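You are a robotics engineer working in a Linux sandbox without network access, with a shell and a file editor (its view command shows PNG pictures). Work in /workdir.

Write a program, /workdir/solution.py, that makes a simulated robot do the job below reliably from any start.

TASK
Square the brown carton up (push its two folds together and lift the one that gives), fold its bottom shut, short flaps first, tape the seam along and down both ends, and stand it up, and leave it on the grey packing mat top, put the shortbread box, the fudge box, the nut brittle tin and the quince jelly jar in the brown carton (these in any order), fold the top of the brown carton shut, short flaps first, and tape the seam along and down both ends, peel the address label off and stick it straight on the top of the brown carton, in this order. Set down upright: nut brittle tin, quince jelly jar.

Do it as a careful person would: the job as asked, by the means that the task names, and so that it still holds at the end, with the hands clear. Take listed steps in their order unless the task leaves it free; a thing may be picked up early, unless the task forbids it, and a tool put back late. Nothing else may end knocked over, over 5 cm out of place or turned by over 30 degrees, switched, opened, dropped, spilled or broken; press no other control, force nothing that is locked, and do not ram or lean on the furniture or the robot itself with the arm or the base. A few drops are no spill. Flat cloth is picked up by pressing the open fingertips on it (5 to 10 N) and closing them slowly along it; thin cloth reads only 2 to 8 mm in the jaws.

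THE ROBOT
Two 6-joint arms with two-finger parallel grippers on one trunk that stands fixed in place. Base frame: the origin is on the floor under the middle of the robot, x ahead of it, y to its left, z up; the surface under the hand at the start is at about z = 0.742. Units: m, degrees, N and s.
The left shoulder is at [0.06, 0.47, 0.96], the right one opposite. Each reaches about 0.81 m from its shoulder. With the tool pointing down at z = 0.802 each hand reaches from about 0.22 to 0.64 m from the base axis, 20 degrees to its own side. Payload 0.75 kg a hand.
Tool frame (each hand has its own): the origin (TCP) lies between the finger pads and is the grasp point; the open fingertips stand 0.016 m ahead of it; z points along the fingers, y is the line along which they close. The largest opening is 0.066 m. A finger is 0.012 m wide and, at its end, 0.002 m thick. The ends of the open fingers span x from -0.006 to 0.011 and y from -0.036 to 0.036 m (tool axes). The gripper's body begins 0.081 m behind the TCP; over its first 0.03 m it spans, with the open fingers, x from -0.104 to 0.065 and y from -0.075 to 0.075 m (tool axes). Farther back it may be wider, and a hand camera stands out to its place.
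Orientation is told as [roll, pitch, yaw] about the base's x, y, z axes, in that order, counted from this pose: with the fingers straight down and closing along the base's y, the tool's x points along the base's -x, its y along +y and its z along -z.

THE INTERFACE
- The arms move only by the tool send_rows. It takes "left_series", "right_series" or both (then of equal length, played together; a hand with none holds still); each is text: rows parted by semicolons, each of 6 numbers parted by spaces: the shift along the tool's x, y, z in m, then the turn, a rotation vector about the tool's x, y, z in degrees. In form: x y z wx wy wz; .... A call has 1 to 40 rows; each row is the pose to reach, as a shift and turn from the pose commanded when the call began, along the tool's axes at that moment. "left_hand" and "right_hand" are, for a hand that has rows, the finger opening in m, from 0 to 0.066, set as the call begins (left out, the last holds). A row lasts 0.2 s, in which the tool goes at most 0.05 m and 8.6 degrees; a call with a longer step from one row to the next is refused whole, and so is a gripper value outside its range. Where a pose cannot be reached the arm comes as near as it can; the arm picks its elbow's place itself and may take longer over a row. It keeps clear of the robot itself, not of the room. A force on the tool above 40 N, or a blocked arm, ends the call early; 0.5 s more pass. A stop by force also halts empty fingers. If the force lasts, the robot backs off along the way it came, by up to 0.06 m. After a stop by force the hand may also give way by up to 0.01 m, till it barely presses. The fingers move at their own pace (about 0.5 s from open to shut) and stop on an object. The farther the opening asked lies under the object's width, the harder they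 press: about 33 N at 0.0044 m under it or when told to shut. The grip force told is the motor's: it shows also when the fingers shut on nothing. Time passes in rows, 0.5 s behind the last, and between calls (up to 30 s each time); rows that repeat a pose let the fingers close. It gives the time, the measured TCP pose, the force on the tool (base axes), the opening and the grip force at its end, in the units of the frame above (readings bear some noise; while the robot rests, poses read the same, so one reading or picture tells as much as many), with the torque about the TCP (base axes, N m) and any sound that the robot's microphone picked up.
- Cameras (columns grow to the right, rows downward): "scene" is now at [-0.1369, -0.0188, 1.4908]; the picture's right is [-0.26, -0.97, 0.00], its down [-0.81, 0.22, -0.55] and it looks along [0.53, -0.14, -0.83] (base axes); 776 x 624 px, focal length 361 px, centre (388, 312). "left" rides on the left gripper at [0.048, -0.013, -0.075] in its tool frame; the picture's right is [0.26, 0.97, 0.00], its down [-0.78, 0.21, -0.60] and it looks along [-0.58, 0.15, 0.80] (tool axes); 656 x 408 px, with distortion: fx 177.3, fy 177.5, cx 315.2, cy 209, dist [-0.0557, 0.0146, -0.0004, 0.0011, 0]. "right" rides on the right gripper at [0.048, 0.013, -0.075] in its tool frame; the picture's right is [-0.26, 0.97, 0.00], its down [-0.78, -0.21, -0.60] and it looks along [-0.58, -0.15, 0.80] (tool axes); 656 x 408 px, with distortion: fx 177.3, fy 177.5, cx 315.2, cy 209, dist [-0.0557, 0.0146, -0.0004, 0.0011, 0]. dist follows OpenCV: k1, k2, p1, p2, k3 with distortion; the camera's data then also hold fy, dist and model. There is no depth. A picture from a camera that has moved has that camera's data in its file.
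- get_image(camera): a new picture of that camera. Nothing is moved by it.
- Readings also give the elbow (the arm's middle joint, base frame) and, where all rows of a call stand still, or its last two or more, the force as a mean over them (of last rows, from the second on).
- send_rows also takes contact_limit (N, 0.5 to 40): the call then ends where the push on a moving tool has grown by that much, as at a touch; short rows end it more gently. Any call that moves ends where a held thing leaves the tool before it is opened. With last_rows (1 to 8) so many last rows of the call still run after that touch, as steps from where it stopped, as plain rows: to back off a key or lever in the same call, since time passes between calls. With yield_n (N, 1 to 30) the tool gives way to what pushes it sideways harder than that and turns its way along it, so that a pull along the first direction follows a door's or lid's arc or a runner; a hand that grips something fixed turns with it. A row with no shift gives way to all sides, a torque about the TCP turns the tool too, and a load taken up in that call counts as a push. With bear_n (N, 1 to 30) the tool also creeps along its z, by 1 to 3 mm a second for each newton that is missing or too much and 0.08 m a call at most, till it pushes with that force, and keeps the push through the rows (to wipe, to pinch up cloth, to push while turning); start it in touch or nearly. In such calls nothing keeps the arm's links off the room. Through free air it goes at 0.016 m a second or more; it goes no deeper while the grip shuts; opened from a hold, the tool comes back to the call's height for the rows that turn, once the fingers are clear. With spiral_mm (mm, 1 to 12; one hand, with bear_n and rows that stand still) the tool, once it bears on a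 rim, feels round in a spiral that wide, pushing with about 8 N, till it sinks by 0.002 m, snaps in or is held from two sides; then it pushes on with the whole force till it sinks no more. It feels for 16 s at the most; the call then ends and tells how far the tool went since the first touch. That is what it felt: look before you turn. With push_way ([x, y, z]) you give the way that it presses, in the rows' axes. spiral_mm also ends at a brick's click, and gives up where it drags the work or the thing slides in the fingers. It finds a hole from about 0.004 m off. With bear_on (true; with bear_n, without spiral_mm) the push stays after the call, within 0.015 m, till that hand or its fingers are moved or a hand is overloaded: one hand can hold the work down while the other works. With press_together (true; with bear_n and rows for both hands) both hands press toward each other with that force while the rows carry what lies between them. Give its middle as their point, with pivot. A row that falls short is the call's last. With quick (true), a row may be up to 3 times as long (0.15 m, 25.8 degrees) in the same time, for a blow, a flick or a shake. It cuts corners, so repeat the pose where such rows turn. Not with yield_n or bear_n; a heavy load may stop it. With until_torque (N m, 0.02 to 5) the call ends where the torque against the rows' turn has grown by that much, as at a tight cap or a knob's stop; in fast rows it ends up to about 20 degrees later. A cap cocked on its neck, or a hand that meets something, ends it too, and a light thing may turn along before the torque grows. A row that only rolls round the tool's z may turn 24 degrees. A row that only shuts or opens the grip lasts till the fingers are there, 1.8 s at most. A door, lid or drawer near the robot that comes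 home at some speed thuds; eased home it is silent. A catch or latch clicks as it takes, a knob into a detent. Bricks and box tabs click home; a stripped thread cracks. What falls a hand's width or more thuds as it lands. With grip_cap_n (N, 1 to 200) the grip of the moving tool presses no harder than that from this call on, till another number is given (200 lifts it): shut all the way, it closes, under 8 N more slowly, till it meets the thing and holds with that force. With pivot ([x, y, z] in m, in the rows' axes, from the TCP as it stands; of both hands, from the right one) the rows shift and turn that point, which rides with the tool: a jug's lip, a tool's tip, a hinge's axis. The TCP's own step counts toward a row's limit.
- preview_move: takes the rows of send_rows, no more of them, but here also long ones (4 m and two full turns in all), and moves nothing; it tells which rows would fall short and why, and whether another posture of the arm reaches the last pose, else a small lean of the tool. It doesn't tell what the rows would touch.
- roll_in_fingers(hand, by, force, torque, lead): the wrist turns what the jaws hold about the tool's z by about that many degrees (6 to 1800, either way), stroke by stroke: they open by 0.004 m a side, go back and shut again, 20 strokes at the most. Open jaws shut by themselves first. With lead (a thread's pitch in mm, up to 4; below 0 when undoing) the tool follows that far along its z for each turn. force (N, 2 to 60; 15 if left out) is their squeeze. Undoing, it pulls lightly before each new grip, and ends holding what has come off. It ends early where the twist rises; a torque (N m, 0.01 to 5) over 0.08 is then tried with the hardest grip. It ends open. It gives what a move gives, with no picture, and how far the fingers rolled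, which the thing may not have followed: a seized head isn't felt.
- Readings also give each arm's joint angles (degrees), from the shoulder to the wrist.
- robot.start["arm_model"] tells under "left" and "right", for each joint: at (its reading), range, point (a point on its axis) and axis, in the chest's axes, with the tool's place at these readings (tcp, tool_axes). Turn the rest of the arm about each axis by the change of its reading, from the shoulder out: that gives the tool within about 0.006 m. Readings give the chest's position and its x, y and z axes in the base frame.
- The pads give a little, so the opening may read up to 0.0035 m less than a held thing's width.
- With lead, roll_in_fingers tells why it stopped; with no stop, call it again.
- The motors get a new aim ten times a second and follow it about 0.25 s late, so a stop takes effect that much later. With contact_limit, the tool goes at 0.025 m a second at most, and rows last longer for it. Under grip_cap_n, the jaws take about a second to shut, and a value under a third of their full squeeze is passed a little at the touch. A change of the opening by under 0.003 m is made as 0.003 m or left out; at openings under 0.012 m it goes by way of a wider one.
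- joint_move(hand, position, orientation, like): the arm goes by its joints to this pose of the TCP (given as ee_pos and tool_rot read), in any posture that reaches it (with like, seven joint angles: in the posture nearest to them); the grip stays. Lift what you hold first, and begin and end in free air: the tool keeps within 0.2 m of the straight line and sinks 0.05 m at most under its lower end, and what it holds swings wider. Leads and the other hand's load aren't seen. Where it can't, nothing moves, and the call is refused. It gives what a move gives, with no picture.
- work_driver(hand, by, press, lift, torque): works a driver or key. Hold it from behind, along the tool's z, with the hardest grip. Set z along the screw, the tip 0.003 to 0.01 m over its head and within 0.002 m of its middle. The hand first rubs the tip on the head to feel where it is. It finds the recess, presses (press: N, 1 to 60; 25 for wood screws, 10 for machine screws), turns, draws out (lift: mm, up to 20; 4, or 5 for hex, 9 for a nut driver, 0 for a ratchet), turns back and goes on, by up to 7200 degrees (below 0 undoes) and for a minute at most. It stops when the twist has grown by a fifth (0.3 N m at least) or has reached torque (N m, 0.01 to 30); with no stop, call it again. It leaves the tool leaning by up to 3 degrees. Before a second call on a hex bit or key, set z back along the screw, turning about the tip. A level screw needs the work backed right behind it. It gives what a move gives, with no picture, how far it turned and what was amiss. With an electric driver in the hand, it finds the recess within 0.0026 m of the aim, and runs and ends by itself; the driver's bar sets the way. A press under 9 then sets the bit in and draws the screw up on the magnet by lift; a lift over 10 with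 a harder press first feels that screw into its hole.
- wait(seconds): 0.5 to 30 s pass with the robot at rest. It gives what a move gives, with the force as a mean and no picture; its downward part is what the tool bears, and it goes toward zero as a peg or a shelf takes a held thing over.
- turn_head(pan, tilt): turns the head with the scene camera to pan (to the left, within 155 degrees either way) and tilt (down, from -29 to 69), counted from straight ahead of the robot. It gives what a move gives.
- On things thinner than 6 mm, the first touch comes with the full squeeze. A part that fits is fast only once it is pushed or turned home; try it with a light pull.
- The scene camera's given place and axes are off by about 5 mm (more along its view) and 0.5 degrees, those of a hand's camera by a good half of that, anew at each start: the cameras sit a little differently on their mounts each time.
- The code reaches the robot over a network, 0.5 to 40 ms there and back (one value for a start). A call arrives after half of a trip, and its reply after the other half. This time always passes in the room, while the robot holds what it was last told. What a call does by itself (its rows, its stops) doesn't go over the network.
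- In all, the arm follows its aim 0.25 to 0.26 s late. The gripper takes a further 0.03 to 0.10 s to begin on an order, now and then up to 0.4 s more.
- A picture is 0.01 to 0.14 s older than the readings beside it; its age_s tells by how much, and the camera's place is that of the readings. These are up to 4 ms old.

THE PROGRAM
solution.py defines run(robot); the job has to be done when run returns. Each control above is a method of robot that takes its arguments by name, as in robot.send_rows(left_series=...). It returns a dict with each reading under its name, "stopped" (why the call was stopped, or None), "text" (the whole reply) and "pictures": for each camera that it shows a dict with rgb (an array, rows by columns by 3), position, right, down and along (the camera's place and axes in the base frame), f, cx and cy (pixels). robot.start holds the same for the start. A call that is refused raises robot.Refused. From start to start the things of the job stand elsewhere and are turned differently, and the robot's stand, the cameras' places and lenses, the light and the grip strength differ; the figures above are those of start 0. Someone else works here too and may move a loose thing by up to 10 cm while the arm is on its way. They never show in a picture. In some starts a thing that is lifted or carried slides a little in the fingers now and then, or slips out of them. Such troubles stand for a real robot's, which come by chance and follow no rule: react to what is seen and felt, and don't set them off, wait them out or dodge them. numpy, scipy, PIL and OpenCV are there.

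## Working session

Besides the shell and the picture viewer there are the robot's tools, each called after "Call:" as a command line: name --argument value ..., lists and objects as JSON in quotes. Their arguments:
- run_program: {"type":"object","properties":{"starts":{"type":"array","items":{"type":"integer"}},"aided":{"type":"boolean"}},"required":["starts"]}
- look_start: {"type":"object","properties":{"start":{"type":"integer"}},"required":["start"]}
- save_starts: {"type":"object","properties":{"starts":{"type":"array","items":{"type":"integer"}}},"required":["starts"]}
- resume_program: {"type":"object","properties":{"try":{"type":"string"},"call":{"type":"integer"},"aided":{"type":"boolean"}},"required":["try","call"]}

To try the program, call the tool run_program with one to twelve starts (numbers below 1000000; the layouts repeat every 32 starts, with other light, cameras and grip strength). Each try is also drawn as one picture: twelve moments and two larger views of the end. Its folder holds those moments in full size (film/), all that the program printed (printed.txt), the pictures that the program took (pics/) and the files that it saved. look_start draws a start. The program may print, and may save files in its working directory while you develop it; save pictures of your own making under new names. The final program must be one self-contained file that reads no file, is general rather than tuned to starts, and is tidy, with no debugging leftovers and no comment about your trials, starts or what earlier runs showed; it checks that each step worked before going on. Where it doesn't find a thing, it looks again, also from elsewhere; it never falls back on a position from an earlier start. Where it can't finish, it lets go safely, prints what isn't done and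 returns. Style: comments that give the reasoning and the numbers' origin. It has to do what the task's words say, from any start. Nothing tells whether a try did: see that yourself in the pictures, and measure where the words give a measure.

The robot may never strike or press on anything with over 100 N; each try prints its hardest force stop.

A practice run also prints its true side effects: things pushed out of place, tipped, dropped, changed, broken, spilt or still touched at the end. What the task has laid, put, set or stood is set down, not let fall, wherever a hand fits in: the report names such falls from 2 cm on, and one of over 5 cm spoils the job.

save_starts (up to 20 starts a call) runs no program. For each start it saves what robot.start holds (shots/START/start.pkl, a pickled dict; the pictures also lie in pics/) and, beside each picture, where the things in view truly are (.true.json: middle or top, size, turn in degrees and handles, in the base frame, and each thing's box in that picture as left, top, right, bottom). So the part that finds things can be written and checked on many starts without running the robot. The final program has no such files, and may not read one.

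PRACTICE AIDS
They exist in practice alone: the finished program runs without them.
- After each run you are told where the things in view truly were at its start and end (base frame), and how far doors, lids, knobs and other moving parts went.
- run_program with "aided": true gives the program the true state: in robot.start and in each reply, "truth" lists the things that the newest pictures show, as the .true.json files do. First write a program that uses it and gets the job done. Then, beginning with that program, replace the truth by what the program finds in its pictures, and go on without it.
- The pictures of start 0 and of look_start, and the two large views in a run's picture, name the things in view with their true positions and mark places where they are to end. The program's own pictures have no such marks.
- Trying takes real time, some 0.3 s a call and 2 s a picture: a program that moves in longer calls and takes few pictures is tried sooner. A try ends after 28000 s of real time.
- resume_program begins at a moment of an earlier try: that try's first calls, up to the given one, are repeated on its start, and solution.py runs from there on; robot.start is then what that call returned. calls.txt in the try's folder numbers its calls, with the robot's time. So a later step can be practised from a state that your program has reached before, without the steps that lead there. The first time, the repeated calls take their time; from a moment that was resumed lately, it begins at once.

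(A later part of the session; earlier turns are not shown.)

```bash
cd /workdir && ls dev && cat mk && wc -l dev/{base,carton,see,find,thing,dbg,steps,pack,main,dbgrun}.py && cat dev/base.py
```

```text
base.py
carton.py
dbg.py
dbgrun.py
fake.py
find.py
main.py
pack.py
see.py
steps.py
thing.py
x1.py
x2.py
x3.py
x4.py
#!/bin/bash
# ./mk [last stage] [extra dev files]: dev build
cd /workdir/dev; u=${1:-99}; shift; (cat base.py carton.py see.py find.py thing.py dbg.py steps.py pack.py main.py; echo "UNTIL = $u"; cat dbgrun.py; for x in "$@"; do cat $x.py; done) > ../solution.py; python3 -m py_compile ../solution.py
   579 dev/base.py
   113 dev/carton.py
   292 dev/see.py
   154 dev/find.py
   227 dev/thing.py
   140 dev/dbg.py
   979 dev/steps.py
   272 dev/pack.py
   247 dev/main.py
    57 dev/dbgrun.py
  3060 total
import math
import re
from collections import namedtuple
from copy import copy
from itertools import product

import cv2
import numpy as np
from scipy.optimize import least_squares, minimize
from scipy.spatial.distance import cdist
from scipy.spatial.transform import Rotation


# ---------------------------------------------------------------- geometry

def vec(*v):
    return np.array(v, float)


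EX, EY, EZ = np.eye(3)
DOWN = np.diag([-1.0, 1.0, -1.0])  # the tool's axes at roll = pitch = yaw = 0


def unit(v):
    return np.asarray(v, float) / np.linalg.norm(v)


def cos(deg):
    return math.cos(math.radians(deg))


def sin(deg):
    return math.sin(math.radians(deg))


def wrap(deg, period=360.0):
    return (deg + period / 2) % period - period / 2


def rx(deg):
    c, s = cos(deg), sin(deg)
    return np.array([[1, 0, 0], [0, c, -s], [0, s, c]])


def ry(deg):
    c, s = cos(deg), sin(deg)
    return np.array([[c, 0, s], [0, 1, 0], [-s, 0, c]])


def rz(deg):
    c, s = cos(deg), sin(deg)
    return np.array([[c, -s, 0], [s, c, 0], [0, 0, 1]])


def turn(rotvec):
    return Rotation.from_rotvec(rotvec, degrees=True).as_matrix()


def turn_between(Ra, Rb):
    """Rotation vector (degrees, in Ra's axes) that takes Ra to Rb."""
    return Rotation.from_matrix(Ra.T @ Rb).as_rotvec(degrees=True)


def from_rpy(rpy):
    return rz(rpy[2]) @ ry(rpy[1]) @ rx(rpy[0]) @ DOWN


def to_rpy(R):
    return Rotation.from_matrix(R @ DOWN).as_euler("xyz", degrees=True)


def heading(v):
    return math.degrees(math.atan2(v[1], v[0]))


def aim(azimuth, tilt, roll=0.0):
    """Tool axes with the fingers leaning `tilt` out of the vertical toward `azimuth`.

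    At roll 0 the jaws close level and the tall camera bracket (tool -x) is on the upper side.
    """
    return rz(azimuth) @ ry(-tilt) @ DOWN @ rz(roll)


def flat(azimuth):
    return vec(cos(azimuth), sin(azimuth), 0)


def tool(pointing, closing, bracket):
    """Tool axes from the fingers' direction, the jaws' line and the side for the tall bracket."""
    z = unit(pointing)
    x = unit(np.cross(closing, z))
    x = -x if x @ bracket > 0 else x
    return np.column_stack([x, np.cross(z, x), z])


def fingertip(y=0.0):
    """The end of a finger that stands `y` beside the tool's middle, in tool axes."""
    return vec(0.002, y, 0.016)


def edgewise(azimuth, tilt, side):
    """As aim(), with one finger under the other and the bracket to the left (side 1) or right."""
    return aim(azimuth, tilt, -90 * side)


def lower_tip(R, opening):
    return fingertip(-np.sign(R[2, 1]) * (opening / 2 + 0.002))


def put(point, R, part):
    """TCP pose that puts `part` (a point in tool axes) at `point`."""
    return np.asarray(point, float) - R @ part, R


def relative(frame, pose):
    return frame[1].T @ (pose[0] - frame[0]), frame[1].T @ pose[1]


def placed(frame, pose):
    return frame[0] + frame[1] @ pose[0], frame[1] @ pose[1]


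def nudged(pose, by):
    """A pose shifted (m) and turned (degrees) along its own axes by six numbers."""
    return placed(pose, (by[:3], turn(by[3:])))


# ---------------------------------------------------------------- arm model
# Link lengths and joint ranges are those of robot.start["arm_model"].

HANDS = ("left", "right")
SHOULDER = {"left": vec(0.06, 0.47, 0.96), "right": vec(0.06, -0.47, 0.96)}
SENSE = {"left": vec(-1, 1, 1, -1, 1, -1), "right": np.ones(6)}
UPPER_ARM, FOREARM, WRIST_TO_TCP = math.hypot(0.3, 0.06), 0.3, 0.2
ELBOW_KINK = math.degrees(math.atan2(0.06, 0.3))
JOINT_LOW, JOINT_HIGH = vec(-165, -100, 20, -165, -100, -165), vec(165, 70, 170, 165, 122, 165)


def links(hand, q):
    """Elbow, wrist and TCP positions and the tool's axes at the joint angles q."""
    q = q * SENSE[hand]
    elbow = SHOULDER[hand] + (rz(q[0]) @ ry(q[1] + ELBOW_KINK))[:, 2] * UPPER_ARM
    R = rz(q[0]) @ ry(q[1] + q[2])
    wrist = elbow + R[:, 2] * FOREARM
    R = R @ rz(q[3]) @ ry(q[4]) @ rz(q[5])
    return elbow, wrist, wrist + R[:, 2] * WRIST_TO_TCP, R


def solve_joints(hand, p, R, near=None):
    """Joint angles for a TCP pose, in the posture nearest to `near`; out of reach, the arm is stretched toward it."""
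    d = p - R[:, 2] * WRIST_TO_TCP - SHOULDER[hand]
    c = min(1.0, (d @ d - UPPER_ARM ** 2 - FOREARM ** 2) / (2 * UPPER_ARM * FOREARM))
    bend = math.acos(c)
    lean = math.atan2(math.hypot(d[0], d[1]), d[2])
    lean -= math.atan2(FOREARM * math.sin(bend), UPPER_ARM + FOREARM * c)
    arm = [heading(d), math.degrees(lean) - ELBOW_KINK, math.degrees(bend) + ELBOW_KINK]
    W = (rz(arm[0]) @ ry(arm[1] + arm[2])).T @ R
    pitch = math.degrees(math.acos(min(1.0, max(-1.0, W[2, 2]))))
    both = [vec(*arm, heading(s * W[:, 2]), s * pitch, heading([-s * W[2, 0], s * W[2, 1]])) * SENSE[hand]
            for s in (1, -1)]
    if near is None:
        return both[0]
    return min((near + wrap(q - near) for q in both), key=lambda q: np.abs(q - near).sum())


def joint_margin(q):
    return min((q - JOINT_LOW).min(), (JOINT_HIGH - q).min())


def overreach(hand, p, R):
    """How far (m) a pose lies beyond the stretched arm."""
    return np.linalg.norm(p - R[:, 2] * WRIST_TO_TCP - SHOULDER[hand]) - UPPER_ARM - FOREARM


def shoulder_load(hand, q):
    """The moment of the arm's own weight about the shoulder, in the gripper's weights times metres."""
    elbow, wrist, _, R = links(hand, q)
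    return (1.6 * wrist + 0.1 * R[:, 2] + 1.2 * elbow - 2.8 * SHOULDER[hand]) @ flat(q[0] * SENSE[hand][0])


def joint_lag(hand, q, way):
    """How far (degrees) each joint rests from its command after it has moved `way` (-1 to 1).

    A soft joint sags with the weight that it bears and trails by its friction, which grows
    with that weight too. The factors are a least-squares fit to free moves of these arms.
    """
    elbow, wrist, _, R = links(hand, q)
    a = q * SENSE[hand]
    pitch_axis = (rz(a[0]) @ ry(a[1] + a[2]) @ rz(a[3]))[:, 1]
    shoulder, moment = shoulder_load(hand, q), np.cross(EZ, 0.1 * R[:, 2])
    roll, pitch = moment @ unit(wrist - elbow) * SENSE[hand][3], moment @ pitch_axis
    sag = vec(0, 0.16 + 0.9 * shoulder, 0.53, 5.5 * roll, 2.9 * pitch - 0.07, 0.05)
    friction = vec(0.1, 0.22 + 0.62 * abs(shoulder), 0.5, 0.12 + 2.2 * abs(roll), 0.24, 0.16)
    return sag - friction * way


STIFFNESS = vec(86, 530, 454, 21, 74, 21)  # N m a radian, from how far the joints give under a push


def joint_give(hand, q, force, point):
    """How far (degrees) the joints' command must lead for `point` to push with `force`."""
    elbow, wrist, _, R = links(hand, q)
    a = q * SENSE[hand]
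    forearm = rz(a[0]) @ ry(a[1] + a[2])
    axes = np.array([EZ, forearm[:, 1], forearm[:, 1], forearm[:, 2], (forearm @ rz(a[3]))[:, 1], R[:, 2]])
    levers = point - np.array([SHOULDER[hand], SHOULDER[hand], elbow, wrist, wrist, wrist])
    return np.degrees((np.cross(levers, force) * axes).sum(axis=1) / STIFFNESS) * SENSE[hand]


# ---------------------------------------------------------------- choosing routes

TABLE, MAT = 0.740, 0.741
PLATE_EDGE, PLATE_TOP = 0.18, 0.83  # the robot's own base plate
# Outline of the gripper in tool axes: its rail, the hand camera, the tall bracket, the fingers' roots.
GRIPPER = np.array(
    [(x, y, z) for z in (-0.081, -0.111) for x in (-0.018, 0.018) for y in np.linspace(-0.075, 0.075, 7)]
    + [(x, y, z) for y in (-0.025, 0.025) for x, z in
       ((0.065, -0.075), (0.065, -0.1), (0.04, -0.075), (-0.045, -0.115), (-0.075, -0.112), (-0.104, -0.102), (-0.112, -0.13))])


def outline(p, R):
    return p + GRIPPER @ R.T


def outside(*beyond):
    """Distance from a solid, given how far a point lies beyond each of its sides."""
    beyond = np.array(beyond)
    return np.linalg.norm(np.maximum(beyond, 0), axis=0) + np.minimum(beyond.max(axis=0), 0)


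# An obstacle is a function that gives the distance of points from it.
def table(points):
    return np.minimum(points[:, 2] - TABLE, outside(points[:, 0] - PLATE_EDGE, points[:, 2] - PLATE_TOP))


def other_hand(*poses):
    cloud = np.vstack([outline(*pose) for pose in poses])
    return lambda points: cdist(points, cloud).min(axis=1) - 0.025


def clearance(poses, obstacles):
    """Room (m) around the gripper and around the wrist's motors, a ball of 0.06."""
    points = np.vstack([outline(*pose) for pose in poses])
    wrists = np.array([p - R[:, 2] * WRIST_TO_TCP for p, R in poses])
    return min(min(solid(points).min(), solid(wrists).min() - 0.06) for solid in (table, *obstacles))


def fingers(opening):
    """Their outline: wedges that widen by 17 degrees outward and by 13 and 24 to their sides."""
    return np.array([(x, side * (opening / 2 + 0.003 + 0.3 * back), 0.016 - back) for back in np.arange(0, 0.08, 0.015)
                     for x in (-0.006 - 0.23 * back, 0.002, 0.011 + 0.44 * back) for side in (1, -1)])


def finger_room(poses, opening, obstacles):
    wedges = fingers(opening)
    points = np.vstack([p + wedges @ R.T for p, R in poses])
    return min((solid(points).min() for solid in obstacles), default=1)


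def rate_route(hand, poses, obstacles=(), least=-180.0, untouched=()):
    """How much room a route leaves (degrees in the joints, mm around the gripper), and its first posture.

    The fingers may go near the obstacles, since they work on them, but not near what is to stay `untouched`.
    """
    best = (least, None)
    poses = [pose[:2] for pose in poses]
    if any(overreach(hand, *pose) > 0 for pose in poses):
        return best
    poses = poses[:1] + [pose for a, b in zip(poses, poses[1:]) for pose in between(a, b, steps_between(a, b, 0.05, 12))]
    room = 1000 * min(clearance(poses, obstacles), finger_room(poses, 0.06, untouched))
    q = solve_joints(hand, *poses[0])
    for first in (q, wrap(q * vec(1, 1, 1, 1, -1, 1) + vec(0, 0, 0, 180, 0, 180))):
        margin, last = room, first
        for pose in poses:
            q = solve_joints(hand, *pose, last)
            # Near its straight posture the wrist would have to whirl round: no more than 35 degrees a step.
            margin = min(margin, joint_margin(q), 35 - np.abs(q - last).max(), abs(q[4]) - 4 if q[4] * last[4] > 0 else -2.5)
            if margin <= best[0]:
                break
            last = q
        else:
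            best = (margin, first)
    return best


Plan = namedtuple("Plan", "route posture option room")


def choose(hand, route, options, obstacles=(), enough=10, least=-3, untouched=()):
    """The plan for the first option whose route leaves enough room, else for the roomiest."""
    best = (-180.0, None, None)
    for option in options:
        margin, q = rate_route(hand, route(*option), obstacles, best[0], untouched)
        if margin > best[0]:
            best = (margin, option, q)
        if margin >= enough:
            break
    note("choose", hand, route.__name__, best, route, obstacles)
    if best[0] < least:
        raise NoWay("the %s hand has no way to %s" % (hand, route.__name__.replace("_", " ")))
    return Plan(route(*best[1]), best[2], best[1], best[0])


# ---------------------------------------------------------------- moving

NO_PUSH = np.zeros((2, 3))


def pushing(pose, force, part=fingertip()):
    """A pose at which `part` of the tool pushes with `force` (N, base axes)."""
    return pose[0], pose[1], np.array([pose[1].T @ force, part])


class Stuck(Exception):
    """A step did not work."""


class NoWay(Stuck):
    """There is no route for a step, so nothing has moved."""


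class Arm:
    """What is wanted of one arm (goal) and what the robot was last told (command)."""

    def __init__(self, hand):
        self.hand = hand
        self.goal = self.command = self.q = None
        self.push = NO_PUSH
        self.way = np.zeros(6)    # the way in which each joint last moved
        self.trim = np.zeros(3)   # what the lag model misses at this place
        self.error = np.zeros(9)  # true minus read: six joint angles and the shoulder's place

    def truly(self, pose, q):
        """The true pose of something on the hand, from its read pose and the read joints."""
        p, R = placed(links(self.hand, q + self.error[:6])[2:], relative(links(self.hand, q)[2:], pose))
        return p + self.error[6:], R

    def joints_for(self, p, R, near):
        return solve_joints(self.hand, p - self.error[6:], R, near) - self.error[:6]

    def row(self, p, R, push=NO_PUSH):
        """Take the next goal; return the command that brings the soft arm there.

        With `push` (a force and a point, in tool axes) it also leans on what it touches there.
        """
        q = self.joints_for(p + self.trim, R, self.q)
        if joint_margin(q) < -12 or overreach(self.hand, p, R) > 0.02:
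            raise Stuck("the %s hand cannot reach %s %s" % (self.hand, np.round(p, 3), q.round()))
        q = q.clip(np.minimum(JOINT_LOW, self.q), np.maximum(JOINT_HIGH, self.q))
        self.goal, self.push = (p, R), push
        self.way = np.clip(self.way + (q - self.q) / 0.15, -1, 1)
        self.q = q
        lead = joint_give(self.hand, q, R @ push[0], p + R @ push[1])
        return links(self.hand, q + lead - joint_lag(self.hand, q, self.way))[2:]


class Body:
    """Both arms, and what is known of the table. Poses are (position, axes); None keeps what is there."""

    def __init__(self, robot):
        self.robot = robot
        self.now = robot.start
        self.arm = {hand: Arm(hand) for hand in HANDS}
        self.holding = None  # the thing that a hand carries, as it stood before
        self.mount = {camera: np.zeros(6) for camera in ("scene", *HANDS)}  # each camera's error of place and aim
        self.mat = None  # the mat's x, y and turn
        self.carton = None
        self.expected = None  # the carton as the step in hand will leave it
        self.things = {}  # what else stands on the table, by name
        self.packed = {}  # the goods in the carton, and the slot of each
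        self.gun_home = None
        self.pinch = None  # how the left hand holds the label, from the peeling till it lies on the lid
        self.label_laid = False
        self.mishaps = 0  # since the last progress
        self.take_over(HANDS)

    def around(self, *but):
        """All obstacles except the carton and the things named. The instruction card stands 0.33 beyond the mat's middle."""
        def card(points):
            return outside(self.mat[0] + 0.31 - points[:, 0], points[:, 2] - 1.0)
        return [card] + [thing for name, thing in self.things.items() if name not in but]

    def choose(self, hand, route, options, also=(), **limits):
        return choose(hand, route, options, [*self.around(), *also], untouched=self.around(), **limits)

    def take_over(self, hands):
        """After a stop the robot holds the measured pose: go on from there."""
        for hand in hands:
            arm = self.arm[hand]
            arm.q, arm.way, arm.trim = self.joints(hand), np.zeros(6), np.zeros(3)
            arm.command = arm.row(*self.pose(hand))

    def pose(self, hand):
        read = vec(*self.now[hand + "_ee_pos"]), from_rpy(self.now[hand + "_tool_rot"])
        return self.arm[hand].truly(read, self.joints(hand))

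    def goal(self, hand):
        return self.arm[hand].goal

    def joints(self, hand):
        return np.delete(self.now[hand + "_joint angles"], 2)

    def where(self, hand, part):
        p, R = self.pose(hand)
        return p + R @ part

    def lag(self, hand):
        """Measured minus wanted position: what the hand touches pushes it this way."""
        return self.pose(hand)[0] - self.goal(hand)[0]

    def opening(self, hand):
        return self.now[hand + "_opening"]

    def send(self, goals, jaws, options, stumbles=3):
        """Play equally long lists of goals; False if a touch that was asked for ended them."""
        rows, source = {hand: [] for hand in goals}, []
        last = {hand: self.arm[hand].command for hand in goals}
        for index, poses in enumerate(zip(*goals.values())):
            new = {hand: self.arm[hand].row(*pose) for hand, pose in zip(goals, poses)}
            parts = max(steps_between(last[hand], new[hand], 0.048, 8.3) for hand in goals)
            for hand in goals:
                rows[hand] += between(last[hand], new[hand], parts)
            source += [index] * parts
            last = new
        for first in range(0, len(source), 40):
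            call = {hand + "_hand": float(width) for hand, width in jaws.items()}
            for hand in goals:
                p0, R0 = self.arm[hand].command
                chunk = rows[hand][first:first + 40]
                call[hand + "_series"] = ";".join(
                    " ".join("%.6f" % v for v in (*(R0.T @ (p - p0)), *turn_between(R0, R))) for p, R in chunk)
                self.arm[hand].command = chunk[-1]
            self.now = self.robot.send_rows(**call, **options)
            # A row that falls a little short, or a thing that only brushed both fingers, is no reason to give up.
            stumble = re.search(r"out of reach.*?row (\d+)", self.now["text"])
            if not self.holding and "left the tool" in (self.now["stopped"] or ""):
                stumble = re.search(r"row (\d+)", self.now["stopped"])
            if stumble or self.now["stopped"]:
                self.take_over(goals)
                if not stumble:
                    if "contact_limit" in options and "left the tool" not in self.now["stopped"]:
                        return False
                    raise Stuck(self.now["stopped"])
                if not stumbles:
                    raise Stuck("a move keeps falling short")
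                reached = source[min(first + int(stumble[1]), len(source) - 1)]
                return self.send({hand: goals[hand][reached:] for hand in goals}, jaws, options, stumbles - 1)
        return True

    def move_both(self, waypoints, jaws=None, step=0.035, swing=6.5, **options):
        """Straight lines through waypoints ({hand: pose}), the hands in step with each other."""
        jaws = jaws or {}
        at = {hand: self.goal(hand) for hand in HANDS if hand in jaws or any(hand in w for w in waypoints)}
        goals = {hand: [] for hand in at}
        for waypoint in waypoints:
            to = {}
            for hand, (p0, R0) in at.items():
                p, R = waypoint.get(hand, (None, None))[:2]
                to[hand] = (p0 if p is None else np.asarray(p, float), R0 if R is None else R)
            pushes = {hand: (waypoint[hand][2:] or (NO_PUSH,))[0] if hand in waypoint else self.arm[hand].push for hand in at}
            parts = max(max(steps_between(at[hand], to[hand], step, swing),
                            math.ceil(np.linalg.norm(pushes[hand][0] - self.arm[hand].push[0]) / 2)) for hand in at)
            for hand in at:
                ramp = np.linspace(self.arm[hand].push, pushes[hand], parts + 1)[1:]
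                goals[hand] += [(*pose, push) for pose, push in zip(between(at[hand], to[hand], parts), ramp)]
                self.arm[hand].push = pushes[hand]
            at = to
        return self.send(goals, jaws, options)

    def move(self, hand, *poses, jaws=None, **options):
        return self.move_both([{hand: pose} for pose in poses], None if jaws is None else {hand: jaws}, **options)

    def shift(self, hand, by, **options):
        return self.move(hand, (self.goal(hand)[0] + by, None), **options)

    def grip(self, hand, width, **options):
        return self.move(hand, (None, None), (None, None), jaws=width, **options)

    def settle(self, *hands, within=0.0015):
        """In free air: trim away the last millimetres between reading and goal."""
        for _ in range(3):
            off = [hand for hand in hands if np.linalg.norm(self.lag(hand)) > within]
            if not off:
                return
            for hand in off:
                self.arm[hand].trim = np.clip(self.arm[hand].trim - 0.8 * self.lag(hand), -0.022, 0.022)
            self.move_both([{hand: (None, None) for hand in off}])

    def jump(self, hand, p, R, like=None):
        """Go by the joints. This also makes the robot's command exactly known again."""
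        arm = self.arm[hand]
        q = arm.joints_for(p, R, arm.q if like is None else like)
        if joint_margin(q) < -12 or overreach(hand, p, R) > 0.02:
            raise Stuck("the %s hand cannot reach %s %s" % (hand, np.round(p, 3), q.round()))
        solids = [table, other_hand(*[self.goal(other) for other in HANDS if other != hand])]
        solids += [*self.around(), self.carton] if self.carton else []
        shape = np.vstack([fingers(self.opening(hand)), GRIPPER, 0.06 * np.vstack([np.eye(3), -np.eye(3)]) - WRIST_TO_TCP * EZ])

        def sweep(way):
            return [arm.truly(links(hand, at)[2:], at) for a, b in zip([arm.q] + way, way) for at in np.linspace(a, b, 25)]

        def shortfall(way):
            """A way should leave 30 mm of room; near its ends it may be as tight as they are."""
            points = np.array([p + shape @ R.T for p, R in sweep(way)])
            room = np.min([solid(points.reshape(-1, 3)).reshape(points.shape[:2]).min(axis=1) for solid in solids], axis=0)
            ends = [room[end] + np.linalg.norm(points[:, 0] - points[end, 0], axis=1) / 5 for end in (0, -1)]
            return (np.minimum(np.minimum(*ends) - 0.006, 0.03) - room).clip(0).max()

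        # Where the direct way sweeps close to something, or is refused, go by way of postures with the wrist raised.
        ways = [[q]] + [[np.maximum(at - vec(0, back, back / 3, 0, 0, 0), JOINT_LOW) for at in stops] + [q]
                        for stops in ([(arm.q + q) / 2], [arm.q, q]) for back in (10, 25, 40)]
        ways.sort(key=shortfall)
        note('jump', hand, len(ways[0]), shortfall([q]), shortfall(ways[0]))
        if not any(all(self.by_joints(hand, posture) for posture in way) for way in ways[:3]):
            arm.trim = np.zeros(3)
            self.move(hand, *sweep(min(ways, key=shortfall)))
            self.take_over([hand])
            self.move(hand, (p, R))

    def begin(self, hand, plan):
        self.jump(hand, *plan.route[0][:2], like=plan.posture)

    def by_joints(self, hand, q):
        p, R = links(hand, q)[2:]
        try:
            self.now = self.robot.joint_move(hand=hand, position=p.tolist(), orientation=to_rpy(R).tolist(),
                                             like=np.insert(q, 2, 0.0).tolist())
        except self.robot.Refused as e:
            note("refused", hand, self.arm[hand].q.round(), q.round(), str(e)[:300])
            return False
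        arm = self.arm[hand]
        arm.goal, arm.command = arm.truly((p, R), q), (p, R)
        arm.q, arm.way, arm.trim, arm.push = q, np.zeros(6), np.zeros(3), NO_PUSH
        if self.now["stopped"]:
            self.take_over([hand])
            if self.holding or "left the tool" not in self.now["stopped"]:
                raise Stuck(self.now["stopped"])
        return not self.now["stopped"]

    def force(self, hand):
        return vec(*self.now[hand + "_wrist_force"])

    def press(self, hand, way, most, give=0.009):
        """Creep along `way` until the hand stays `give` behind or bears 18 N; False if nothing is met.

        Friction alone leaves a hand up to 5 mm behind and shows as up to 12 N, so less proves nothing.
        """
        for _ in range(math.ceil(most / 0.004)):
            self.shift(hand, 0.004 * way)
            if -self.lag(hand) @ way > give or -self.force(hand) @ way > 18:
                return True
        return False

    def glide(self, hand, by, step=0.005):
        """Move level in short steps, trimming the height after each: good to about a millimetre."""
        parts = math.ceil(np.linalg.norm(by) / step)
        for part in range(parts):
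            self.shift(hand, by / parts)
            note('glide', np.round(self.lag(hand) * 1000, 1))
            if part:
                self.arm[hand].trim = self.arm[hand].trim - 0.6 * self.lag(hand)[2] * EZ

    def wait(self, seconds):
        self.now = self.robot.wait(seconds=seconds)

    def picture(self, camera):
        return self.robot.get_image(camera=camera)["pictures"][camera]


def steps_between(a, b, step, swing):
    return max(1, math.ceil(max(np.linalg.norm(b[0] - a[0]) / step,
                                np.linalg.norm(turn_between(a[1], b[1])) / swing)))


def between(a, b, parts):
    w = turn_between(a[1], b[1])
    return [(a[0] + (b[0] - a[0]) * t, a[1] @ turn(w * t)) for t in np.arange(1, parts + 1) / parts]
```

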